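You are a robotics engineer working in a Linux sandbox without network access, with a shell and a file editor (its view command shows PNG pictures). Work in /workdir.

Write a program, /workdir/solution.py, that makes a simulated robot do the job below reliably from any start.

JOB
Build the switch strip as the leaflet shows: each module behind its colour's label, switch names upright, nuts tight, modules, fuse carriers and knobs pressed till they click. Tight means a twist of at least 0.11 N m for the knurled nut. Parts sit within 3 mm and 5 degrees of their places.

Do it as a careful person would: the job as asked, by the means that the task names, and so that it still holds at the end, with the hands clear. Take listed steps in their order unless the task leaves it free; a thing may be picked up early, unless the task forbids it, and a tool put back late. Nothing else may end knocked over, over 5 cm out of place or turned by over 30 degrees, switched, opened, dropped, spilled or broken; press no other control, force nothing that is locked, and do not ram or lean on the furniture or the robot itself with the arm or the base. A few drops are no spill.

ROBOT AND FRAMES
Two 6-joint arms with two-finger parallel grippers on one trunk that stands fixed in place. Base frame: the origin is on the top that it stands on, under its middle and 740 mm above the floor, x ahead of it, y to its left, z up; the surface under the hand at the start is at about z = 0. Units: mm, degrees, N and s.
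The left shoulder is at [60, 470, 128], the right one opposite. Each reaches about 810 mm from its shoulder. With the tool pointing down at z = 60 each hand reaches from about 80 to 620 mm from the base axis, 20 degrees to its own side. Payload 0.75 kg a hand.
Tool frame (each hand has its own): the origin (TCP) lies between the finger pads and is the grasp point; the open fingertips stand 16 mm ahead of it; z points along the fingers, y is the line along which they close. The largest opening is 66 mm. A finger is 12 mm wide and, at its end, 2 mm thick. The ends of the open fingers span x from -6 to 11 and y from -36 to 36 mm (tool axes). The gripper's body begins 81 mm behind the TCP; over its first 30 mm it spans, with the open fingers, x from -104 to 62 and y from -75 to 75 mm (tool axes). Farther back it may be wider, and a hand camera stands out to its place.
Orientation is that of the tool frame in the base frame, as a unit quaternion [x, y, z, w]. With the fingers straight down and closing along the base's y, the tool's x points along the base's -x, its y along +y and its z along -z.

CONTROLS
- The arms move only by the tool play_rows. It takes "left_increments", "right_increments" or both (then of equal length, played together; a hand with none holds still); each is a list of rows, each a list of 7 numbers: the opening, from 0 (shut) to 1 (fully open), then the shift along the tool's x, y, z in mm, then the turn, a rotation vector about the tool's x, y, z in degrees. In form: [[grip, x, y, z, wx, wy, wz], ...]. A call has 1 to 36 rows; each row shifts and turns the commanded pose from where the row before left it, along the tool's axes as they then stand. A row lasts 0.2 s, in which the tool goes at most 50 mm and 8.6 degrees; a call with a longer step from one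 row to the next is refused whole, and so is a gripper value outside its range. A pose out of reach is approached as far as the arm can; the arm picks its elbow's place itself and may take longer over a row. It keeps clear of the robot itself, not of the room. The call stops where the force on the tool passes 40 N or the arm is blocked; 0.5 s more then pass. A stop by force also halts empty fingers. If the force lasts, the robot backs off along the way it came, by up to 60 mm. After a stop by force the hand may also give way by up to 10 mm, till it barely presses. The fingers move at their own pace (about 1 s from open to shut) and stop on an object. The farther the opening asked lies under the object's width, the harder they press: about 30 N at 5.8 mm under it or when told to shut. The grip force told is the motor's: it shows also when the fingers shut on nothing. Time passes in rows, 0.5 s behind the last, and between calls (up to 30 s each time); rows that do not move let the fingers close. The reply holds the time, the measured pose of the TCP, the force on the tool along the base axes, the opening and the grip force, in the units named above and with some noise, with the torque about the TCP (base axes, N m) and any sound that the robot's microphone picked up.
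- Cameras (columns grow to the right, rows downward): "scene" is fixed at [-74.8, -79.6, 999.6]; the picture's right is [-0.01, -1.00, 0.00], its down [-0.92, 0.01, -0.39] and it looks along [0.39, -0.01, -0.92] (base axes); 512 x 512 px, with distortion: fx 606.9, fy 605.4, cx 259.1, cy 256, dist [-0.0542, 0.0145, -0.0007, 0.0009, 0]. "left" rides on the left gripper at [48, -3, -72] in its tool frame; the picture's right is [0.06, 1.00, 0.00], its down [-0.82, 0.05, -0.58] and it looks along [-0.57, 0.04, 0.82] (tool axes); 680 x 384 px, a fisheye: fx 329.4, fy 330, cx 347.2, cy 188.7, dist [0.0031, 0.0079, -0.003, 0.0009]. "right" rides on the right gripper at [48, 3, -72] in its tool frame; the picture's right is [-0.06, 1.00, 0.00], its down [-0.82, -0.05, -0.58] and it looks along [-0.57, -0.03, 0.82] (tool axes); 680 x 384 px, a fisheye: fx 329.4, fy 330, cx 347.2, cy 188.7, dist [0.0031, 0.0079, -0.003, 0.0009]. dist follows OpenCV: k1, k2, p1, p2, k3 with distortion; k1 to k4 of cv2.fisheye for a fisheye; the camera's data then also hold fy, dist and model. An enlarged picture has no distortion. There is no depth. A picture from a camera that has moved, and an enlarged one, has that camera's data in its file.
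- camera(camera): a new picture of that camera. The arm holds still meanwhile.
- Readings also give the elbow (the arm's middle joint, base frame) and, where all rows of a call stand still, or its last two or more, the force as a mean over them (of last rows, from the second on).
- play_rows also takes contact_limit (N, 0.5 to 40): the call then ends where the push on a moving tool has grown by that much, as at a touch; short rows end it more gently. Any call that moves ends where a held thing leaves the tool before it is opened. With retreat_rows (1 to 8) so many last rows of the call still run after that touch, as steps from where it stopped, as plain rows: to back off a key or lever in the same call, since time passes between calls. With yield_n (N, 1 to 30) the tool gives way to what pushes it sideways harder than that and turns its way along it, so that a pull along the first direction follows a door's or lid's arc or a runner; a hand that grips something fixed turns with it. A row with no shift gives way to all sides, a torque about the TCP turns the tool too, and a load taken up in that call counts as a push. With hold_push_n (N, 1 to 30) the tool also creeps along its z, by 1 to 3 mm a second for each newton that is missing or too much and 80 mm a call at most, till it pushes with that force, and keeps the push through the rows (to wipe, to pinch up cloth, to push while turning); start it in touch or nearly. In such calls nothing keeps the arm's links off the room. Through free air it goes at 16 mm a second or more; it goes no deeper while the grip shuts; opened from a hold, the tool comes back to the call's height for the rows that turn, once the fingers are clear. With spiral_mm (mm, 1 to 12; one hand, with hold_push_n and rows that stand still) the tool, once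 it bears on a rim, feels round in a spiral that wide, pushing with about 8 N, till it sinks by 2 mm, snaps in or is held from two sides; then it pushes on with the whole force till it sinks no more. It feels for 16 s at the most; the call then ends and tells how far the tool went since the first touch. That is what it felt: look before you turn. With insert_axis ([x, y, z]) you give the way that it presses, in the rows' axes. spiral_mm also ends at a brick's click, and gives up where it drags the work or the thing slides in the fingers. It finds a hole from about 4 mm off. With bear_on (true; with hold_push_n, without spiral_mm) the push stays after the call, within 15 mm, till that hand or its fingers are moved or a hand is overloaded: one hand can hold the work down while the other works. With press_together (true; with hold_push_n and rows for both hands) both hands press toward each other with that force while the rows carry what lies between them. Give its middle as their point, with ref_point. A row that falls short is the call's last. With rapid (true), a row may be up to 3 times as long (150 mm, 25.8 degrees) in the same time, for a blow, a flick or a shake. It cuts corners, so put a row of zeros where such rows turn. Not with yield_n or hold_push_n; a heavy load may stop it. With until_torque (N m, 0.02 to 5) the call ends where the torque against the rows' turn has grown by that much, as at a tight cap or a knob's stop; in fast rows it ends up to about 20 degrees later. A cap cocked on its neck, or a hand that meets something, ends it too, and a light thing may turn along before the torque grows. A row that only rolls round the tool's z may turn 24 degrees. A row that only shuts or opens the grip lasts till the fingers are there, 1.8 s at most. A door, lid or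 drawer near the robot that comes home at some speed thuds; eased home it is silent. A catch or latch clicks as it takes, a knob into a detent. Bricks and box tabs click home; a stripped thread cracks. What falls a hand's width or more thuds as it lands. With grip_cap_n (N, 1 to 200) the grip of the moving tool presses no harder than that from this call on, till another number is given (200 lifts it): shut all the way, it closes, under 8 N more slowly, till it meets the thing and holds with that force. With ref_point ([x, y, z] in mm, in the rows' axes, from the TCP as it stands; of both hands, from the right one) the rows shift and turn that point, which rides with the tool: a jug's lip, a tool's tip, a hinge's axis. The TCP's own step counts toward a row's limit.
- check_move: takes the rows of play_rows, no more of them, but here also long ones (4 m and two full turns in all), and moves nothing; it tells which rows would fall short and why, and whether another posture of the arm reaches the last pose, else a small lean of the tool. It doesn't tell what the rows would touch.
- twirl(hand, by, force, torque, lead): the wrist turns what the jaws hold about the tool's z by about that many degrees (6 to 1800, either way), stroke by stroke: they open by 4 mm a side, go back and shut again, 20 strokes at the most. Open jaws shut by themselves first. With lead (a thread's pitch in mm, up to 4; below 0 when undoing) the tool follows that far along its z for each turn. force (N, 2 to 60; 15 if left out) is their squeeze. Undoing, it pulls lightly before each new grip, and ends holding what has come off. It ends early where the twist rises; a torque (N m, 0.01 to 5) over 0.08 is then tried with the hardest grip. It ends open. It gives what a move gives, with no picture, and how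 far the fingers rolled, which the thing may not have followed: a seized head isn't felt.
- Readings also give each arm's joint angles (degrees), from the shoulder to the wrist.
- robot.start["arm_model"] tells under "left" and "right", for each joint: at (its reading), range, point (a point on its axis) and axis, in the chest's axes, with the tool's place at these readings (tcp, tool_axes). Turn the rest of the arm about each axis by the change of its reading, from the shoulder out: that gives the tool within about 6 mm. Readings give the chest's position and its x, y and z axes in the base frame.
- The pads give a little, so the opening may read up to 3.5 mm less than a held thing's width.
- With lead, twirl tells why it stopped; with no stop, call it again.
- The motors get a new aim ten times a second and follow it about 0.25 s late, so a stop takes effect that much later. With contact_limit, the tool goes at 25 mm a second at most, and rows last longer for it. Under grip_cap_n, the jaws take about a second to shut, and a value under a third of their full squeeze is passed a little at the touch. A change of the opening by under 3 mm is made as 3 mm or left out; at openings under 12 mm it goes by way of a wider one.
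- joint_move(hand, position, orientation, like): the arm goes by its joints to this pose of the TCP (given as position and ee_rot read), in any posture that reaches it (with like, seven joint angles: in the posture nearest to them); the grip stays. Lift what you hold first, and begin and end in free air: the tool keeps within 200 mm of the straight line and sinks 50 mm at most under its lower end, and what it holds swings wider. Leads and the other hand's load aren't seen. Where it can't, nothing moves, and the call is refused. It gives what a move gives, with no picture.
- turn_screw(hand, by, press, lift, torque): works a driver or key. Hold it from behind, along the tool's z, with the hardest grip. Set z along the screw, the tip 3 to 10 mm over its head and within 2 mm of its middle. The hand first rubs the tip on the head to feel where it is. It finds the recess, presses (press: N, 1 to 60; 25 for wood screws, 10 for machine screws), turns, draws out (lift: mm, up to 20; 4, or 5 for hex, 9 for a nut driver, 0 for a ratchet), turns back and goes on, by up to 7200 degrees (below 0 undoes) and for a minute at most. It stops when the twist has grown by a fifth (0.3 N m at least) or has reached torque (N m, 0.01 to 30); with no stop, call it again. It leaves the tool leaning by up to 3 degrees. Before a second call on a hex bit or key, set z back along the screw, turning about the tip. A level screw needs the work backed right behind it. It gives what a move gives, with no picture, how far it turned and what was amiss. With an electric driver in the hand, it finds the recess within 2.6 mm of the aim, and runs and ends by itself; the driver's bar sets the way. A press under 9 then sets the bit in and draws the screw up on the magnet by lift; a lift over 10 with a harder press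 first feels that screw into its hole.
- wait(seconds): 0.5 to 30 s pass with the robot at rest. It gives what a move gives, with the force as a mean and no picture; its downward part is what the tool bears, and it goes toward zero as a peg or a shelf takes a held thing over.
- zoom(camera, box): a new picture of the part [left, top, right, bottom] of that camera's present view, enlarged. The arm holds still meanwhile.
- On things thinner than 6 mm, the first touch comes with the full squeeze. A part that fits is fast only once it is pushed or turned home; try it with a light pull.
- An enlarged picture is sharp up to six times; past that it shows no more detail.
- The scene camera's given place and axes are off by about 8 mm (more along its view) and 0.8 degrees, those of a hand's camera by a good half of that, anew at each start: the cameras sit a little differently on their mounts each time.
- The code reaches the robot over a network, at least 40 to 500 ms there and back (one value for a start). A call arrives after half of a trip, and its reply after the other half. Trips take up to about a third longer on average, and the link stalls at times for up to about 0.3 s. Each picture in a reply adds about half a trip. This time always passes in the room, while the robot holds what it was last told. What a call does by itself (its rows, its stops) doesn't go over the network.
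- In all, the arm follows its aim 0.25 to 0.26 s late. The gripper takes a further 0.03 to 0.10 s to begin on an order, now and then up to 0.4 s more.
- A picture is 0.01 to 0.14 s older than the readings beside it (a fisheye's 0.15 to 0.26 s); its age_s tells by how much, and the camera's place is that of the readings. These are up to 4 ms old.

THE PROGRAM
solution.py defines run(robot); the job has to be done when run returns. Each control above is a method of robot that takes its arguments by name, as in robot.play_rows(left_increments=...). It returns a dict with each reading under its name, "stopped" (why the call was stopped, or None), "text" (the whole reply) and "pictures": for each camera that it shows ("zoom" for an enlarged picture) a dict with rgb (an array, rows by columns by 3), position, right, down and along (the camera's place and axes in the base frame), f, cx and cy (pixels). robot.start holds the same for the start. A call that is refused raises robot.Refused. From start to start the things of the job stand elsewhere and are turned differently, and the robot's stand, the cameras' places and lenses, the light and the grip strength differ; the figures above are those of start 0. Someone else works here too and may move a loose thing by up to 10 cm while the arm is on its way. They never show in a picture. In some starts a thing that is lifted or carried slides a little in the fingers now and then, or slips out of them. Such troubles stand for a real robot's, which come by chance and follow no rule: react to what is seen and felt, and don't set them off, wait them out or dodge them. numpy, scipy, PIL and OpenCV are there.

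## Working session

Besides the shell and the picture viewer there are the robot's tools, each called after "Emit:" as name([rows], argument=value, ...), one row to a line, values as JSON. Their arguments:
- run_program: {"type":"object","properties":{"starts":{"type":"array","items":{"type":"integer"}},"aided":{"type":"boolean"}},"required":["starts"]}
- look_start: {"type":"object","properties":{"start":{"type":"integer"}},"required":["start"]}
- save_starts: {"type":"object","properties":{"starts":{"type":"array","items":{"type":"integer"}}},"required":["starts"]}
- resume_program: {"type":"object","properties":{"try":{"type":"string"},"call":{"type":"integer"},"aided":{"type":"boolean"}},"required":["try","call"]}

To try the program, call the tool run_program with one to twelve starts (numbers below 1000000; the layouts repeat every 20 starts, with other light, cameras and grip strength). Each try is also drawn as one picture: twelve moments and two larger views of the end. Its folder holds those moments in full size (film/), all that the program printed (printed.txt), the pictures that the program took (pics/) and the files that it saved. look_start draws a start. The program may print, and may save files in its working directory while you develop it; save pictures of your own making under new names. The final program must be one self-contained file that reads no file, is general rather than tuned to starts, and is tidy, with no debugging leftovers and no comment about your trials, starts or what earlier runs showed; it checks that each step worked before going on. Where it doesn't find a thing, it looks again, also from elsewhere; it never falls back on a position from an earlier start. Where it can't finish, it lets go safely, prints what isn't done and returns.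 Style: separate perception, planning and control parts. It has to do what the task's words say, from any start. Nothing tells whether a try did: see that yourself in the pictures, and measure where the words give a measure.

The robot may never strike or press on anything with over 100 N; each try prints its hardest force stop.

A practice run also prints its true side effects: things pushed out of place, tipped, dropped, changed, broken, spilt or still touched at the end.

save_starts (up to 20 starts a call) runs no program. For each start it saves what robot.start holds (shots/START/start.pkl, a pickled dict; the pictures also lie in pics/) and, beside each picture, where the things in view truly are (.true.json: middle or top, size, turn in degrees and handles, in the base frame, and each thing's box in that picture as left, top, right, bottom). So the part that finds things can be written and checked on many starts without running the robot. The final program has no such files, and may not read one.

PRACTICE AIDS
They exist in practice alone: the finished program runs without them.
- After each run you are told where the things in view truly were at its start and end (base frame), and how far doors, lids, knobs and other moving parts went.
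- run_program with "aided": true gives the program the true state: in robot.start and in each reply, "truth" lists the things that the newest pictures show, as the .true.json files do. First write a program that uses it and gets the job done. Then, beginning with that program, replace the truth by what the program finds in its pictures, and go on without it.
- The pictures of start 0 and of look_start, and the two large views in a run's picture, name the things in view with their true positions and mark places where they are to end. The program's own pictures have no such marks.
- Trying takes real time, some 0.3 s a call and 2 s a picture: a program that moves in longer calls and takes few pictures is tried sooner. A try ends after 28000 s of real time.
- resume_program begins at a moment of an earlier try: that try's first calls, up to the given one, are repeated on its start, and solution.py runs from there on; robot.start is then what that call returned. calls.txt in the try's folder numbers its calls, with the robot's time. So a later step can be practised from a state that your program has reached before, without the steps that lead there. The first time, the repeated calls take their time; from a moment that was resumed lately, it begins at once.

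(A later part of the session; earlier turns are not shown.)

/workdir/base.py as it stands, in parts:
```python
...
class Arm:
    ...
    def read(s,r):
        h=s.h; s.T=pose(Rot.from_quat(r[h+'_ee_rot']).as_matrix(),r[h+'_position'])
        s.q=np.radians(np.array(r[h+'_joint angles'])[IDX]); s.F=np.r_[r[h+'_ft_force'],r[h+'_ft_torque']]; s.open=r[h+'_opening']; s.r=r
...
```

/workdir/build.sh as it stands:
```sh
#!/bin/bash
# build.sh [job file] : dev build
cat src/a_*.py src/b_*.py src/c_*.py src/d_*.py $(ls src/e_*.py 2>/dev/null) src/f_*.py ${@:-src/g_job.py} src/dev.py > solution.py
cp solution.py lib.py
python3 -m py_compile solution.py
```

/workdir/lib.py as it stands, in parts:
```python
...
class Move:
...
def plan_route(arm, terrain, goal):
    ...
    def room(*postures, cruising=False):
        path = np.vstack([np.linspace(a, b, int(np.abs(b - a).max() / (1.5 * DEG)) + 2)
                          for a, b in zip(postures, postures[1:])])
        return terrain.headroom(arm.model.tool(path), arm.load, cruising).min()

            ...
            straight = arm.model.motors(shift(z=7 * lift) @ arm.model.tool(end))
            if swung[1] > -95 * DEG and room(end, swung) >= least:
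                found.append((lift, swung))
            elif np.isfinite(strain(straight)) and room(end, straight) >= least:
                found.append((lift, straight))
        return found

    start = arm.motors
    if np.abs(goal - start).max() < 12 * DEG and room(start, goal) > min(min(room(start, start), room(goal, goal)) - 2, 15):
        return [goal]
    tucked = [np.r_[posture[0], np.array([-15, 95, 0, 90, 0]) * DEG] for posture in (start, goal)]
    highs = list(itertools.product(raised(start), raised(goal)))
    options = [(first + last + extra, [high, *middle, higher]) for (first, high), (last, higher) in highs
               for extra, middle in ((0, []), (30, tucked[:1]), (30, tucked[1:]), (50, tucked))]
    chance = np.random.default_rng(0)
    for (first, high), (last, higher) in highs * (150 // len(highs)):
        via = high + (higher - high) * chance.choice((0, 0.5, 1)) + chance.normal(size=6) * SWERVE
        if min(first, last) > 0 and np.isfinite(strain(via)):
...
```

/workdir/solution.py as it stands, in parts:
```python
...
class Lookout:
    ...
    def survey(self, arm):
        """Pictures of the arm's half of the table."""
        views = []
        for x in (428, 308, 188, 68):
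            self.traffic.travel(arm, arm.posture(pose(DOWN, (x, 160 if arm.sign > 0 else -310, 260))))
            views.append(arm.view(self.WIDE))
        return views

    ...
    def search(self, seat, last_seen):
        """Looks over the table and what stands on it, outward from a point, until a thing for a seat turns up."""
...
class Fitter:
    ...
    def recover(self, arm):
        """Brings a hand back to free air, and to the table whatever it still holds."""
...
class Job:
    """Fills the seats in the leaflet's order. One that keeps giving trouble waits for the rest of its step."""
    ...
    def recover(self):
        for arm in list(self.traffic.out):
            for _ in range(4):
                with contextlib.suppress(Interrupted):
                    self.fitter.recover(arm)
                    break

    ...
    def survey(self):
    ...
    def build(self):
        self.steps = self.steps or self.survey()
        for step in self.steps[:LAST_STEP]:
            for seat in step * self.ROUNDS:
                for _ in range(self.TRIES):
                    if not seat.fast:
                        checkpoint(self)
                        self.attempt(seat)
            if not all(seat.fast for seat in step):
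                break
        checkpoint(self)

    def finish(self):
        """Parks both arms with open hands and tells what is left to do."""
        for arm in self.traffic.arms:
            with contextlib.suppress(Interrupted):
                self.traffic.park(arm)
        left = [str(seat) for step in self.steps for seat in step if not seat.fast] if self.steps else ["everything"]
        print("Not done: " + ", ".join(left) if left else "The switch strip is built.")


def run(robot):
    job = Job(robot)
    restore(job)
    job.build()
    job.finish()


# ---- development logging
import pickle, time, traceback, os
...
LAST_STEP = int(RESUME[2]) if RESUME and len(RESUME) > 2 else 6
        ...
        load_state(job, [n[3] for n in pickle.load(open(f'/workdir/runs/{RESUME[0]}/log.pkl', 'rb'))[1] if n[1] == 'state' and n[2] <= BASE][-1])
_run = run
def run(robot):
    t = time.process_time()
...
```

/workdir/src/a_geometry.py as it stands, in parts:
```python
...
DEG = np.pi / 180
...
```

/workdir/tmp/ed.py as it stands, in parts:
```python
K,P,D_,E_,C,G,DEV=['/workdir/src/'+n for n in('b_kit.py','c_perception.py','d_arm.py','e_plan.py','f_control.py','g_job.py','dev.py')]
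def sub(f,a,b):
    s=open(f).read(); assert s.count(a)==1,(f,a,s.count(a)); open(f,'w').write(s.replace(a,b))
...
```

```bash
cd /workdir && sed -n 1,340p src/f_control.py
```

```text
# ======================================================================================================
# Control
# ======================================================================================================

class Arm:
    """One arm with its gripper and camera.

    A joint only moves once its command leads it by the width of its friction, so the arm keeps track of
    that lead and reverses it ahead of each change of direction.
    """

    STIFFNESS = np.array([1600, 2300, 2300]) / DEG     # of waist, shoulder and elbow, in N mm a radian

    def __init__(self, robot, side):
        self.robot, self.side, self.sign = robot, side, 1 if side == "left" else -1
        start = robot.start
        self.kinematics = Kinematics(start["arm_model"][side], start["chest position"])
        self.lead = np.zeros(6)
        self.grip = FULL_OPENING
        self.white = np.ones(3)
        self.sounds = ""
        self.load = None
        self._read(start)
        self.lens = start["pictures"][side]
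        self.model = ArmModel(self.kinematics, inverse(self.kinematics.forward(self.motors)) @ camera_pose(self.lens))

    @property
    def tool(self):
        return self.model.tool(self.motors)

    @property
    def camera(self):
        return self.tool @ self.model.mount

    @property
    def heard_click(self):
        """Whether something has snapped home, and not popped out again since."""
        return self.sounds.rfind("snap") > self.sounds.rfind("pop")

    def _read(self, reply):
        side = self.side
        self.reply = reply
        self.opening = reply[f"{side}_opening"]
        self.force = np.array(not reply.get("stopped") and reply.get(f"{side}_mean force") or reply[f"{side}_ft_force"])
        self.twist = reply[f"{side}_ft_torque"][2]
        self.sounds += str(reply.get("heard") or "")
        coarse = self.kinematics.angles(reply[f"{side}_joint angles"])
        tool, points, axes = self.kinematics.chain(coarse)
        # Joint angles come rounded to a millimetre's worth; the position's reading is ten times finer.
        slopes = np.cross(axes, tool[:3, 3] - points).T
        miss = np.array(reply[f"{side}_position"]) - tool[:3, 3]
        self.motors = coarse + slopes.T @ np.linalg.solve(slopes @ slopes.T + 1e4 * np.eye(3), miss)
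        # The force is reckoned from the motors' torque, so it tells how far each command leads its joint.
        torques = np.cross(axes[:3], points[4] - points[:3]) @ self.force
        self.felt_lead = -(torques - (0, norm(points[4, :2] - points[1, :2]), 120)) / self.STIFFNESS

    def friction(self, posture):
        """Half the width of each joint's dead band; the shoulder's grows with its load."""
        points = self.kinematics.chain(posture)[1]
        reach = norm(points[4, :2] - points[1, :2])
        return np.array([0.27, 0.00145 * reach, np.interp(reach, (450, 560), (0.42, 0.25)), 0.1, 0.08, 0.25]) * DEG

    def _call(self, control, **arguments):
        try:
            self._read(getattr(self.robot, control)(**arguments))
        except self.robot.Refused as refusal:
            raise Interrupted(f"refused: {refusal}") from refusal

    def rows(self, steps, **options):
        """Plays steps (mm and degrees along and about the tool's axes) as they are."""
        rows = [[self.grip / FULL_OPENING, *map(float, step)] for step in steps]
        self._call("play_rows", **{f"{self.side}_increments": rows}, **options)

    def _play(self, commands, **options):
        """Sends commanded postures as rows, the first one counted from the command that stands."""
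        while len(commands):
            standing = self.motors + self.lead
            gap = offset(*self.kinematics.forward([standing, commands[0]]))
            count = int(max(norm(gap[:3]) / 45, norm(gap[3:]) / (8 * DEG))) + 1
            batch, commands = np.split(np.vstack([np.linspace(standing, commands[0], count + 1), commands[1:]]), [37])
            poses = self.kinematics.forward(batch)
            self.rows([offset(a, b) / MM_AND_DEG for a, b in zip(poses, poses[1:])], **options)
            self.lead = batch[-1] - self.motors
            if self.reply["stopped"]:
                self._feel_lead()
                raise Interrupted(self.reply["stopped"])

    def follow(self, postures, rest=2, **options):
        """Moves through postures, one to a row, and rests for some rows at the last."""
        before = anchor = self.motors
        commands, lead, sense = [], self.lead, np.zeros(6)
        for posture in postures:
            friction = self.friction(posture)
            moving = np.abs(posture - anchor) > 0.02 * DEG
            sense = np.where(moving, np.sign(posture - anchor), sense)
            lead = np.where(moving, sense * friction, lead)
            anchor = np.where(moving, posture, anchor)
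            commands.append(posture + lead)
        self._play(np.array(commands + commands[-1:] * rest), **options)
        followed = sense * (self.motors - before) > 0.1 * DEG
        reckoned = np.where(followed, sense * friction, np.clip(self.lead, -friction, friction))
        trust = 1.0 if np.abs(self.motors - before).max() > 10 * DEG else np.array([0.2, 0.7, 0.7])
        self.lead = np.r_[trust * self.felt_lead + (1 - trust) * np.r_[reckoned[0], self.lead[1:3]], reckoned[3:]]

    def posture(self, tool):
        motors = self.model.motors(tool)
        if np.isnan(motors).any():
            raise Interrupted("out of reach")
        return motors

    def swing(self, stops, pace=30.0):
        """Moves all joints evenly from one posture to the next."""
        postures = [self.motors]
        for stop in stops:
            probe = self.kinematics.forward(np.linspace(postures[-1], stop, 13))
            steps = np.array([offset(a, b) for a, b in zip(probe, probe[1:])])
            count = 12 * max(norm(steps[:, :3]).max() / pace, norm(steps[:, 3:]).max() / (6.5 * DEG))
            if count > 0.01:
                postures += [*np.linspace(postures[-1], stop, int(count) + 2)[1:], stop]
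        self.follow(postures, rest=1)

    def line(self, *tools, pace=12.0, **options):
        """Moves the tool straight from pose to pose, by at most pace mm a row."""
        path = [self.tool]
        for tool in tools:
            step = offset(path[-1], tool)
            path += [*between(path[-1], tool, int(max(norm(step[:3]) / pace, norm(step[3:]) / (6 * DEG))) + 1)]
        postures = self.model.motors(np.array(path))[1:-1]
        self.follow([*postures[~np.isnan(postures).any(1)], self.posture(path[-1])], **options)

    def settle(self, tool, point, within, level, angle, tries=10):
        """Corrects by the readings until a point that rides with the tool is where a pose close by puts it."""
        owed = np.zeros(3)
        for attempt in range(tries):
            miss = offset(self.tool @ shift(*point), tool @ shift(*point)) / (1 + attempt / tries)
            way = tool[:3, :3] @ miss[:3]
            if norm(miss[3:]) > angle * DEG:
                self.line(tool)
            elif norm(way[:2]) > within or abs(way[2]) > level:
                before = self.motors
                frame, points, axes = self.kinematics.chain(before + self.model.errors[:6])
                slopes = np.cross(axes[:3], apply(frame, point) - points[:3])
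                step = np.linalg.solve(slopes.T, way)
                step = np.where(np.abs(step) * norm(slopes) > 0.3, step, 0)
                # A joint that a load kept from stirring at the last try is asked for that much more.
                step += np.where(owed * step > 0, owed, 0)
                self.follow([before + np.r_[step, 0, 0, 0]])
                stuck = (np.abs(self.motors - before)[:3] < 0.2 * np.abs(step)) & (abs(way[2]) > level)
                owed = np.where(stuck, np.clip(step, -0.4 * DEG, 0.4 * DEG), 0)
            else:
                return
        if norm(way[:2]) > 3 or abs(way[2]) > level + 2:
            raise Interrupted("the hand does not come to its place")

        self.grip = float(np.clip(opening, 0, FULL_OPENING))
        self.rows(np.zeros((1, 6)))

    def _feel_lead(self):
        self.lead = np.r_[self.felt_lead, 0, 0, 0]

    def bear_down(self, force):
        """Loads shoulder and elbow so that the fingers press straight down on what they touch."""
        tool, points, axes = self.kinematics.chain(self.motors)
        torques = np.cross(axes[:3], tool[:3, 3] - points[:3]) @ -Z * force
        lead = np.r_[torques / self.STIFFNESS, 0, 0, 0] + self.friction(self.motors) * (0, 1, 1, 0, 0, 0) * (force > 0)
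        count = int(np.abs(lead - self.lead).max() / (0.6 * DEG)) + 1
        self._play(self.motors + np.vstack([np.linspace(self.lead, lead, count + 1)[1:], lead, lead]))

    def feel_in(self, width):
        """Bears lightly along the fingers and feels round in a spiral until what they hold sinks into its hole."""
        self.rows(np.zeros((2, 6)), hold_push_n=3, spiral_mm=width)
        self._feel_lead()

    def roll(self, angle, pace, **options):
        """Turns the last joint to an angle, by at most pace degrees a row. Tells why it stopped short, if it did."""
        way = (angle - self.motors[5]) / DEG
        count = min(int(abs(way) / pace) + 1, 36)
        self.rows(np.tile((0, 0, 0, 0, 0, np.clip(way / count, -pace, pace)), (count, 1)), **options)
        self._feel_lead()
        return self.reply["stopped"] or ""

    def view(self, box, blockers=()):
        """An enlarged picture of a part of the camera's field."""
        picture = self.robot.zoom(camera=self.side, box=[int(round(edge)) for edge in box])["pictures"]["zoom"]
        fingers = [piece.placed(self.tool) for side in (-1, 1) for piece in finger(side, self.opening, 1.0)]
        return View(picture, self.camera, fingers + list(blockers), self.white)

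    def view_of(self, point, half_width, blockers=()):
        """An enlarged picture of what lies within half_width of a point."""
        lens, seen = self.lens, apply(inverse(self.camera), point)
        corners = (seen[:2] + half_width * np.array([[-1, -1], [1, -1], [-1, 1], [1, 1]])) / seen[2]
        radius = norm(corners)
        angle = np.arctan(radius)
        bent = angle * (1 + sum(k * angle ** (2 * n + 2) for n, k in enumerate(lens["dist"])))
        pixels = corners * (bent / radius)[:, None] * (lens["f"], lens["fy"]) + (lens["cx"], lens["cy"])
        size = np.array(lens["rgb"].shape[1::-1])
        return self.view(np.r_[np.clip(pixels.min(0), 0, size - 60), np.clip(pixels.max(0), 60, size)], blockers)


class Traffic:
    """Moves one arm at a time through free air, with the other one parked at its side."""

    def __init__(self, robot, world):
        self.world = world
        self.arms = [Arm(robot, side) for side in ("right", "left")]
        self.out = set(self.arms)

    def _go(self, arm, posture):
        route = plan_route(arm, Terrain(self.world), posture)
        if route is None:
            raise Interrupted("no free way")
        arm.swing(route, 22 if arm.load else 30)

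    def park(self, arm):
        if arm in self.out:
            arm.grip = FULL_OPENING
            self._go(arm, np.array([arm.sign * 3, -22, 108, 0, 94, 0]) * DEG)
            self.out.discard(arm)

    def travel(self, arm, posture):
        for other in self.out - {arm}:
            self.park(other)
        self.out.add(arm)
        self._go(arm, posture)

    def look(self, aim, distance, arms=None, **wish):
        """Brings the camera that does it best over a point, and gives its arm."""
        terrain, options = Terrain(self.world), []
        for arm in arms or self.arms:
            cost, posture = plan_look(arm, terrain, aim, distance, **wish)
            options.append((cost + 0.5 * (arm not in self.out), arm, posture))
        cost, arm, posture = min(options, key=lambda option: option[0])
        if not np.isfinite(cost):
            raise Interrupted("no place to look from")
        arm.grip = FULL_OPENING
        self.travel(arm, posture)
        return arm


class Lookout:
    """Takes the pictures from which the arms are calibrated and the world is known."""

    WIDE = (110, 0, 580, 300)

    def __init__(self, world, traffic):
        self.world, self.traffic = world, traffic
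        self.calibration = Calibration([arm.model for arm in traffic.arms])
        self.label_views = []
        self.slants = itertools.cycle([(-12, 0), (10, 28), (10, -28)])

    def _sight_frame(self, arm, reach):
        """Adds a sighting of the frame, if it is found within reach (None: anywhere) of where it should be."""
        view = arm.view(self.WIDE)
        if reach is None:
            ranges = np.arange(200, 470, 4), np.arange(-320, 220, 4), np.arange(-108, -71, 3)
        else:
            frame, steps = self.calibration.frame, np.arange(-reach, reach + 1, 4)
            ranges = frame[0, 3] + steps, frame[1, 3] + steps, heading(frame) + np.arange(-6, 7, 3)
        match = find_long_part([view], FRAME, *ranges, (20, 20, 20, 5, 5, 5), 12 if reach != 20 else 5)[1]
        if match.support < 0.72 or match.count < 100:
            return False
        self.calibration.add_frame(arm.model, arm.motors, match)
        self.world.strip = self.calibration.frame
        arm.white = white_of(view, view.camera @ match.seen)
        return True

    def calibrate(self, arm):
        """Looks at the frame from all sides, which tells the errors of the arm's joints and camera."""
        for x, y in ((290, -80), (290, 40), (330, -200), (230, -80)):
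            if self.world.strip is None:
                self.traffic.travel(arm, arm.posture(pose(DOWN, (x, y, 270))))
                self._sight_frame(arm, None)
        if self.world.strip is None:
            raise Interrupted("the strip's frame is not in sight")
        side, count = arm.sign, 0
        for yaw, lean, along, distance in ((-45, (0, 0), 60, 250), (0, (0, 0), 70, 200), (-90, (0, 0), 60, 190),
                                           (-170, (10, 20), 80, 220), (70, (0, 0), 110, 190), (-60, (-25, 0), 60, 220),
                                           (-120, (0, 0), 90, 230), (30, (10, -15), 70, 230), (-20, (15, 10), 30, 240)):
            if count < 6:
                with contextlib.suppress(Interrupted):
                    self.traffic.look(apply(self.world.strip, (-side * along, 0, FRAME_TOP)), distance, [arm],
                                      yaw=side * yaw, lean=(lean[0], side * lean[1]))
                    count += self._sight_frame(arm, 20 if count else 48)
        if count < 4:
            raise Interrupted(f"the {arm.side} arm cannot be calibrated")
        self.traffic.look(apply(self.world.strip, (-side * 70, -28, 20)), 220, [arm], yaw=0, lean=(-25, 0))
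        self.label_views.append(arm.view(self.WIDE))

    def survey(self, arm):
        """Pictures of the arm's half of the table."""
        views = []
        for x in (428, 308, 188, 68):
            self.traffic.travel(arm, arm.posture(pose(DOWN, (x, 160 if arm.sign > 0 else -310, 260))))
            views.append(arm.view(self.WIDE))
        return views

    def open_up(self):
        """Calibrates the arms, reads the labels and finds the things on the table. Gives the leaflet's steps."""
        world, views = self.world, []
        for arm in self.traffic.arms:
            self.calibrate(arm)
            views.append(self.survey(arm))
        steps = leaflet_steps(read_labels(self.label_views, world.strip))
        world.seats = [seat for step in steps for seat in step]
        far, views = [view for side in views for view in side[:2]], [view for side in views for view in side]
        for view in views:
            view.block(world.blockers())
        view, match = find_long_part(far, LEAFLET, np.arange(420, 640, 4), np.arange(-400, 200, 6),
                                     np.arange(-114, -65, 2), (20, 20, 0.5, 2, 0.2, 5))
        note('leaflet', match.support, match.count)
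        if match.support < 0.5:
            raise Interrupted("the leaflet is not in sight")
        place = view.camera @ match.seen
        world.leaflet = pose(about(Z, heading(place)), place[:3, 3] * (1, 1, 0))
        self._find_fascia(far, np.arange(330, 540, 4), np.arange(-450, 250, 4), np.arange(-114, -65, 3))
        for view in views:
            view.block(world.blockers())
            world.absorb(find_things(view))
        return steps

    def _find_fascia(self, views, xs, ys, headings):
        view, match = find_long_part(views, FASCIA.shape, xs, ys, headings, (20, 20, 0.5, 0.2, 0.2, 5))
        note('fascia', match.support, match.count)
        if match.support < 0.65 or match.count < 120:
            return None
        thing = Thing([Reading(FASCIA, view.camera @ match.seen, match.support, {"brass": match.merit})])
        self.world.things.append(thing)
        return thing

    def _fascia_near(self, place, reach):
        arm = self.traffic.look(place[:3, 3], 300, yaw=heading(place) + 90)
        steps = np.arange(-reach, reach + 1, 4)
        return self._find_fascia([arm.view(self.WIDE, self.world.blockers(fascia=False))], place[0, 3] + steps,
                                 place[1, 3] + steps, heading(place) + np.arange(-30, 31, 3))

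    def _perched_near(self, kind, colour, spot, reach):
        """Looks from two sides for a part that has fallen onto or against something."""
        arm = self.traffic.look(spot, 190)
        views = [arm.view_of(spot, 75)]
```

```bash
cd /workdir && sed -n 341,660p src/f_control.py
```

```text
        self.traffic.look(spot, 190, [arm], yaw=heading(arm.tool @ HALF_TURN), lean=next(self.slants))
        views.append(arm.view_of(spot, 75))
        for reading in find_perched(views, kind, colour, Terrain(self.world).perches(kind, spot, reach)):
            trace('perched', views[1], kind, reading.pose, f'{reading.support:.2f}', reading.middle, reading.scores)
            if not self.world.accounts_for(reading.middle):
                self.world.things.append(Thing([reading]))
                return self.world.things[-1]
        return None

    def inspect(self, thing):
        """Looks closely at a thing. It is forgotten if it is not there."""
        world, reading = self.world, thing.readings[0]
        if reading.kind is FASCIA:
            try:
                found = self._fascia_near(reading.pose, 120)
            finally:
                world.things.remove(thing)
        elif reading.perched:
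            world.things.remove(thing)
            found = self._perched_near(reading.kind, max(reading.scores, key=reading.scores.get), thing.middle, 25)
        else:
            wish = {}
            if reading.kind is CARRIER and abs(reading.pose[2, 2]) < 0.5:
                # Only its rating tells the top of a lying carrier from the bottom: look at one end.
                axis = np.arctan2(reading.pose[1, 2], reading.pose[0, 2]) / DEG
                wish = dict(yaw=(axis + 90) % 180 - 90, lean=(-15, 0), yaw_scale=20)
            arm = self.traffic.look(thing.middle, 175, **wish)
            view = arm.view_of(thing.middle, 72, world.blockers())
            world.review(view, thing)
            note('inspect', arm.side, view.camera, arm.tool, arm.white, thing.middle, [[(r.kind.name, r.pose, r.support, r.scores) for r in t.readings] for t in world.things if norm(t.middle - thing.middle) < 22])
            found = world.near(thing.middle)
        if found:
            found.checked = True

    def look_into(self, seat):
        """The pose of the part that is in a seat, or None."""
        place = self.world.strip @ seat.place
        top = apply(place, Z * seat.kind.size[2])
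        if seat.kind is FASCIA:
            return find_seated(self.traffic.look(top, 260, yaw=0).view(self.WIDE), seat, place)
        return find_seated(self.traffic.look(top, 160, yaw=0, lean=(-10, 0)).view_of(top, 45), seat, place)

    def _hiding_places(self, last_seen):
        """Points on the strip, the fascia and the loose things round about, where a part may have come to lie."""
        readings = [thing.readings[0] for thing in self.world.things]
        long_parts = [self.world.strip] + [reading.pose for reading in readings if reading.kind is FASCIA]
        points = [apply(place, (x, 0, 30)) for place in long_parts for x in (-135, -45, 45, 135)]
        for point in [last_seen] + [reading.middle for reading in readings]:
            if norm(points - point).min() > 45:
                points.append(point)
        return [point for point in points if norm(point - last_seen) < 220]

    def search(self, seat, last_seen):
        """Looks over the table and what stands on it, outward from a point, until a thing for a seat turns up."""
        table = np.array([last_seen, *itertools.product(range(70, 520, 140), range(-560, 460, 140), (0,))])
        spots = [(spot, False) for spot in table]
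        if seat.kind is not FASCIA:
            spots += [(spot, True) for spot in self._hiding_places(last_seen)]
        for spot, raised in sorted(spots, key=lambda one: norm(one[0] - last_seen) + 70 * one[1]):
            with contextlib.suppress(Interrupted):
                if seat.kind is FASCIA:
                    self._fascia_near(pose(self.world.strip[:3, :3], spot), 120)
                elif raised:
                    self._perched_near(seat.kind, seat.colour, spot, 55)
                else:
                    arm = self.traffic.look(spot, 270)
                    self.world.review(arm.view_of(spot, 135, self.world.blockers()))
                while (thing := self.world.thing_for(seat)) and not thing.checked:
                    self.inspect(thing)
                if thing:
                    return


class Fitter:
    """Takes parts, puts them down and fits them to the strip."""

    AHEAD = (130, 0, 560, 330)

    def __init__(self, world, traffic):
        self.world, self.traffic = world, traffic

    def rise(self, arm, room=18):
        terrain = Terrain(self.world)
        high = plan_rise(arm, terrain, arm.tool, room)
        aside = plan_sidestep(arm, terrain, high)
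        arm.line(*([high] if np.allclose(high, aside) else [high, aside]), rest=1)

    def hover(self, arm, tool):
        self.traffic.travel(arm, arm.posture(plan_rise(arm, Terrain(self.world), tool)))

    @staticmethod
    def descend(arm, tool, point, within, level, angle):
        """Comes straight down to a pose, slowly at the end, and brings a point on the tool into place."""
        height = arm.tool[2, 3] - tool[2, 3]
        if height > 12:
            arm.line(shift(z=height - 5) @ tool, shift(z=6) @ tool, pace=6)
            if arm.tool[2, 3] > tool[2, 3] + 14:
                raise Interrupted("something is in the way")
        arm.line(tool, pace=2)
        arm.settle(tool, point, within, level, angle)

    def _view_of(self, arm, kind, place, half_width, blockers=()):
        if kind is FASCIA:
            return arm.view(self.AHEAD, blockers)
        return arm.view_of(kind.middle(place), half_width, blockers)

    def grasp_at(self, arm, grasp, place):
        """Comes down on a part from above and shuts the fingers on it."""
        arm.set_grip(grasp.width + PLAY)
        self.descend(arm, place @ grasp.tool, PINCH[:3, 3], 1.2, 1.3, 1.3)
        arm.set_grip(0)
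        say('shut', arm, offset(place @ grasp.tool, arm.tool) / U)
        if not grasp.holds(arm.opening):
            self.let_go(arm, max(grasp.width, arm.opening))
            raise Interrupted("the fingers did not close on it")

    def take(self, move, thing, colour):
        """Finds a thing once more from just above it, grips it and lifts it."""
        arm, grasp, kind = move.arm, move.grasp, thing.readings[0].kind
        arm.grip = FULL_OPENING
        self.hover(arm, move.source @ grasp.tool)
        view = self._view_of(arm, kind, move.source, 48, self.world.screens(arm.camera[:3, 3], thing))
        reading = relocate(view, kind, move.source)
        drift = offset(move.source, reading.pose)
        trace('relocate', view, kind, reading.pose, f'{reading.support:.2f}', drift / U, {c: round(v) for c, v in reading.scores.items()})
        if reading.support < 0.5 or reading.scores[colour] < reading.score - 20:
            raise Interrupted("it is no longer where it was")
        if norm(drift[:3]) > 2.5 and np.isinf(hold_costs(arm, Terrain(self.world, thing), [grasp], reading.pose[None])):
            raise Interrupted("it has moved")
        self.grasp_at(arm, grasp, reading.pose)
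        self.world.things.remove(thing)
        arm.load = Load(kind, grasp, inverse(grasp.tool), reading)
        self.rise(arm)

    def check_hold(self, arm):
        """Sees how a part sits in the fingers; it may have slid."""
        load = arm.load
        view = self._view_of(arm, load.kind, arm.tool @ load.held, 42)
        match = find_held(view, load.kind, arm.tool, load.held)
        trace('held', view, load.kind, view.camera @ match.seen, f'{match.support:.2f}', offset(inverse(load.grasp.tool), arm.model.mount @ match.seen) / U)
        if match.support < 0.3 or not load.grasp.holds(arm.opening):
            raise Interrupted("it does not sit in the fingers as it should")
        load.held = arm.model.mount @ match.seen
        if load.kind is SWITCH and load.grasp.fits and name_side(view, match.seen) < -1:
            raise Interrupted("its name is the other way round")

    @staticmethod
    def let_go(arm, width):
        arm.set_grip(width + PLAY)
        arm.load = None

    def release(self, arm):
        """Lets go of a part and rises. The fingers then close a little, to feel whether it has come along."""
        load = arm.load
        self.let_go(arm, load.grasp.width)
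        self.rise(arm)
        arm.set_grip(load.grasp.width - 6.5)
        if load.grasp.holds(arm.opening):
            arm.load = load
            arm.set_grip(0)
            raise Interrupted("it clings to a finger")

    def put_down(self, arm, place, check=True):
        load = arm.load
        self.hover(arm, place @ inverse(load.held))
        if check:
            self.check_hold(arm)
        tool = place @ inverse(load.held)
        try:
            self.descend(arm, shift(z=3) @ tool, load.held[:3, 3], 2.5, 2.5, 1.5)
            for _ in range(4):
                if arm.tool[2, 3] > tool[2, 3] + 0.8:
                    arm.line(shift(z=-1) @ tool, pace=2)
        except Interrupted:
            # A part that has slid in the fingers meets the table early.
            if check or arm.tool[2, 3] > tool[2, 3] + 20:
                raise
        say('down', arm, offset(place, arm.tool @ load.held) / U)
        self.world.expect(load.reading, place)
        self.release(arm)

    def shove(self, thing):
        """Pushes a thing that the fingers cannot get round into the open."""
        reading = thing.readings[0]
        push = plan_shove(self.traffic.arms, Terrain(self.world, thing), reading)
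        if push is None:
            raise Interrupted("there is no way to take it")
        arm, start, end = push
        arm.grip = SHOVE_OPENING
        self.hover(arm, start)
        self.descend(arm, start, PINCH[:3, 3], 1.2, 1.3, 1.5)
        self.world.things.remove(thing)
        self.world.expect(reading, reading.kind.fallen(end @ inverse(start) @ reading.pose))
        arm.line(end, pace=3, contact_limit=22)
        say('shoved', arm, offset(end, arm.tool) / U, start[:3, 3], end[:3, 3])
        arm.line(between(end, start, 6)[0], pace=3)
        self.rise(arm)

    @staticmethod
    def _height(arm, goal):
        """How far the part in a hand is above its goal."""
        return offset(goal, arm.tool @ arm.load.held)[2]

    def enter(self, arm, seat, goal):
        """Lines a part up over its seat and feels it in."""
        for attempt in range(4):
            self.check_hold(arm)
            tool, foot = goal @ inverse(arm.load.held), arm.load.held[:3, 3]
            self.descend(arm, shift(z=seat.clear + 4) @ tool, foot, 0.7, 2.5, 0.7)
            say('lined', arm, offset(goal, arm.tool @ arm.load.held) / U)
            arm.line(shift(z=seat.entry - 3) @ tool, pace=2)
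            say('touch', arm, offset(goal, arm.tool @ arm.load.held) / U)
            heights = [self._height(arm, goal)]
            while heights[-1] > seat.lodged and (len(heights) < 3 or heights[-1] < heights[-2] - 0.7):
                arm.feel_in(4 + attempt)
                say('felt', arm, offset(goal, arm.tool @ arm.load.held) / U)
                heights.append(self._height(arm, goal))
            if not arm.load.grasp.holds(arm.opening):
                raise Interrupted("it has slipped")
            if heights[-1] <= seat.lodged:
                return
            self.rise(arm)
        raise Interrupted("it does not go in")

    def fit(self, move, seat):
        """Puts the part in a hand into its seat and lets go."""
        arm = move.arm
        self.hover(arm, move.target @ inverse(arm.load.held))
        arm.sounds = ""
        self.enter(arm, seat, move.target)
        arm.line(arm.tool, rest=1)
        seat.height = self._height(arm, move.target)
        self.release(arm)

    def take_out(self, move, seat):
        """Grips a part that sits badly in its seat and puts it back on the table."""
        arm, grasp, place = move.arm, move.grasp, move.target @ shift(z=max(seat.height, 0))
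        self.hover(arm, place @ grasp.tool)
        self.grasp_at(arm, grasp, place)
        arm.load = Load(seat.kind, grasp, inverse(grasp.tool), Reading(seat.kind, place, scores={seat.colour: 0}))
        seat.height = None
        self.recover(arm)

    def press_home(self, move, seat):
        """Presses on a part with the fingertips, harder each time. Tells whether it has clicked."""
        arm, kind = move.arm, seat.kind
        touch = shift(z=kind.size[2] - kind.collar) @ move.target @ move.grasp.tool
        self.hover(arm, shift(z=seat.height) @ touch)
        arm.set_grip(kind.fingertips)
        for limit in (31, 34, 37):
            if arm.heard_click or seat.height < -4:
                break
            self.descend(arm, shift(z=seat.height + 6) @ touch, PINCH[:3, 3], 1.0, 3.0, 1.5)
            with contextlib.suppress(Interrupted):
                arm.line(shift(z=min(seat.height, 5) - 2) @ touch, pace=2)
                say('tips', arm, offset(touch, arm.tool) / U)
                force = 11
                while not arm.heard_click and max(force, arm.force[2]) < limit and seat.height > -4:
                    arm.bear_down(force)
                    say(f'bear{force:.0f}', arm, offset(touch, arm.tool) / U)
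                    seat.height = arm.tool[2, 3] - touch[2, 3]
                    force += np.clip((limit + 3 - arm.force[2]) / 2.5, 1, 4)
            arm.bear_down(0)
        self.rise(arm)
        return arm.heard_click

    def tighten(self, seat):
        """Runs a nut down its thread, stroke by stroke, until it resists. Tells whether it withstands a further try."""
        arm, tool, end = plan_strokes(self.traffic.arms, Terrain(self.world), self.world.strip @ seat.place)
        start, trying, idle_twists = arm.posture(tool)[5], False, [0.15]
        self.hover(arm, shift(z=20) @ tool)
        seat.height = min(seat.height, THREAD_LENGTH)
        for _ in range(16):
            # A nut spins best near the wrist's axis, but takes a twist best at the middle of the fingertips.
            hold = shift(z=seat.height + 1.5) @ tool @ shift(x=-2.8 if trying else -0.9)
            arm.set_grip(NUT.size[0] + PLAY)
            self.descend(arm, hold, Z * PINCH[2, 3], 0.8, 1.3, 1.5)
            arm.set_grip(0)
            say('grip', arm, offset(tool, arm.tool) / U, arm.reply[arm.side + '_ft_torque'])
            if arm.opening < NUT.size[0] - 4:
                raise Interrupted("the fingers did not close on the nut")
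            stop = arm.roll(start + 20 * DEG if trying else end, 2.5 if trying else 8.5, until_torque=NUT_TWIST)
            say('stroke', arm, offset(tool, arm.tool)[:3], round((arm.motors[5] - start) / DEG), arm.reply[arm.side + '_ft_torque'], [(t['centre'][2], t['yaw']) for t in arm.reply.get('truth', []) if 'nut' in t['name'] and norm(np.array(t['centre']) - arm.tool[:3, 3]) < 40])
            seat.height = max(seat.height - (arm.motors[5] - start) / (360 * DEG) * THREAD_PITCH, 0)
            resisted = "torque" in stop or arm.twist > np.median(idle_twists) + NUT_TWIST
            if not (stop or resisted):
                idle_twists.append(arm.twist)
            if arm.opening < NUT.size[0] - 4:
                self.rise(arm)
            self.let_go(arm, NUT.size[0])
            if trying and resisted:
                break
            trying = bool(stop) or resisted
            arm.roll(start, 20)
        else:
            resisted = False
        self.rise(arm)
        return resisted

    def recover(self, arm):
        """Brings a hand back to free air, and to the table whatever it still holds."""
        if arm.grip == 0:
            arm.set_grip(0)
            if arm.load is None:
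                self.let_go(arm, arm.opening)
            elif arm.opening < 4:
                load, arm.load = arm.load, None
                self.world.expect(load.reading, load.kind.fallen(arm.tool @ load.held))
        # A part that has slid in the fingers may hang lower than it did.
        self.rise(arm, 55 if arm.load else 18)
        if arm.load:
            self.put_down(arm, plan_put_back(arm, Terrain(self.world)), check=False)
```

```bash
cd /workdir && ls runs | tail -12; ls runs/044_start13 | head; sed -n 1,8p runs/044_start13/calls.txt | cut -c1-260; ls runs/044_start13/pics | head -5; cat tmp/ed.py; cat tmp/s.sh; df -h /workdir | tail -1; python3 -m pyflakes --version; python3 -m pycodestyle --version
```

```text
035_start17
035_start18
035_start19
036_start16
037_start15
038_start15
039_start13
040_start10
041_start0
042_start19
043_start10
044_start13
calls.txt
film.png
log.pkl
o0408_perched.jpg
o0412_perched.jpg
o0421_perched.jpg
o0425_perched.jpg
o0433_perched.jpg
o0437_perched.jpg
o0445_perched.jpg
1 4.2 s play_rows
2 6.3 s play_rows
3 6.7 s zoom
4 13.2 s play_rows
5 13.6 s zoom
6 17.1 s play_rows
7 17.6 s zoom
8 22.3 s play_rows
K,P,D_,E_,C,G,DEV=['/workdir/src/'+n for n in('b_kit.py','c_perception.py','d_arm.py','e_plan.py','f_control.py','g_job.py','dev.py')]
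def sub(f,a,b):
    s=open(f).read(); assert s.count(a)==1,(f,a,s.count(a)); open(f,'w').write(s.replace(a,b))
def span(f,a,b,new):
    """replace from the start of a up to the start of b"""
    s=open(f).read(); assert s.count(a)==1,(f,a,s.count(a)); i=s.index(a); j=s.index(b,i+1) if b else len(s); open(f,'w').write(s[:i]+new+s[j:])
#!/bin/bash
# s.sh RUNPREFIX : troubles of each start
for r in $(ls runs | grep "^$1" | sort -t t -k3 -n); do echo "## $r: moves $(tmp/t.sh $r '==' | wc -l) felt $(tmp/t.sh $r ' felt' | wc -l) lined $(tmp/t.sh $r lined | wc -l) strokes $(tmp/t.sh $r stroke | wc -l) maxbear $(tmp/t.sh $r 'bear[0-9]' | grep -o 'bear[0-9]*' | sort | tail -1) $(grep -oE 'thud|crack' runs/$r/text.txt | sort | uniq -c | tr '\n' ' ')"; tmp/t.sh $r '!!!!|search' 150; done
/dev/vda        252G  2.1G   80G   3% /ls: cannot access 'runs/044_start13/pics': No such file or directory
python3.13: No module named pyflakes
python3.13: No module named pycodestyle
```

```bash
cd /workdir && cat > final.py <<'EOF'
"""dev tool: writes the clean solution.py from src"""
import glob, re, sys
out = []
for f in sorted(glob.glob('/workdir/src/[a-g]_*.py')):
    text = open(f).read().rstrip('\n') + '\n'
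    lines = [l for l in text.split('\n') if not re.match(r'\s+(note|say|trace|log|checkpoint|restore)\(', l)]
    out.append('\n'.join(lines).replace('[:LAST_STEP]', ''))
text = '\n\n'.join(out)
dest = sys.argv[1] if len(sys.argv) > 1 else '/workdir/solution.py'
open(dest, 'w').write(text)
compile(text, dest, 'exec')
for n, l in enumerate(text.split('\n'), 1):
    if len(l) > 120: print('long', n, len(l), l.strip()[:60])
    if re.search(r'truth|\bU\b|LAST_STEP|pickle|open\(', l): print('dev?', n, l.strip()[:80])
print(len(text.split('\n')), 'lines')
EOF
cat > tmp/e50.py <<'EOF'
import sys; sys.path.insert(0,'/workdir/tmp')
from ed import *
sub(G,"self.steps = self.steps or self.survey()","self.steps = self.survey()")
sub(G,"""    job.build()
    job.finish()
""","""    try:
        job.build()
    finally:
        job.finish()
""")
sub(G,'''        """Parks both arms with open hands and tells what is left to do."""
''','''        """Puts down what is still held, parks both arms with open hands and tells what is left to do."""
        self.recover()
''')
sub(DEV,"_run = run\n","_survey = Job.survey\nJob.survey = lambda self: self.steps or _survey(self)\n_run = run\n")
EOF
python3 tmp/e50.py && ./build.sh && python3 final.py tmp/clean.py
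```

```text
long 1511 124 if np.abs(goal - start).max() < 12 * DEG and room(start, goa
2317 lines
```

```bash
cd /workdir && cat > tmp/e51.py <<'EOF'
import sys; sys.path.insert(0,'/workdir/tmp')
from ed import *
sub(E_,"""    if np.abs(goal - start).max() < 12 * DEG and room(start, goal) > min(min(room(start, start), room(goal, goal)) - 2, 15):
""","""    enough = min(room(start, start) - 2, room(goal, goal) - 2, 15)
    if np.abs(goal - start).max() < 12 * DEG and room(start, goal) > enough:
""")
EOF
python3 tmp/e51.py && ./build.sh && python3 final.py tmp/clean.py && cat > tmp/unused.py <<'EOF'
import ast,re,collections
s=open('/workdir/tmp/clean.py').read(); t=ast.parse(s)
used=collections.Counter()
for n in ast.walk(t):
    if isinstance(n,ast.Name) and isinstance(n.ctx,ast.Load): used[n.id]+=1
    if isinstance(n,ast.Attribute) and isinstance(n.ctx,ast.Load): used[n.attr]+=1
    if isinstance(n,ast.keyword) and n.arg: used['kw:'+n.arg]+=1
for n in ast.walk(t):
    if isinstance(n,(ast.FunctionDef,ast.ClassDef)) and not used[n.name] and not n.name.startswith('__'): print('def',n.name,n.lineno)
    if isinstance(n,ast.Name) and isinstance(n.ctx,ast.Store) and not used[n.id] and n.id!='_': print('name',n.id,n.lineno)
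    if isinstance(n,ast.Attribute) and isinstance(n.ctx,ast.Store) and not used[n.attr]: print('attr',n.attr,n.lineno)
    if isinstance(n,(ast.Import,ast.ImportFrom)):
        for a in n.names:
            if not used[(a.asname or a.name)]: print('import',a.name)
    if isinstance(n,ast.FunctionDef):
        loads={m.id for m in ast.walk(n) if isinstance(m,ast.Name) and isinstance(m.ctx,ast.Load)}
        for a in n.args.args:
            if a.arg not in loads and a.arg!='self': print('arg',n.name,a.arg,n.lineno)
        for m in ast.walk(n):
            if isinstance(m,ast.Name) and isinstance(m.ctx,ast.Store) and m.id not in loads and m.id!='_': print('local',n.name,m.id,m.lineno)
EOF
python3 tmp/unused.py; ls resume.txt
```

```text
2318 lines
def run 2312
attr limits 1020ls: cannot access 'resume.txt': No such file or directory
```

```bash
cd /workdir && sed -i '/self.limits = np.sort/d' src/d_arm.py && grep -n "limits" src/*.py; ./build.sh && python3 final.py tmp/clean.py
```

```text
2317 lines
```

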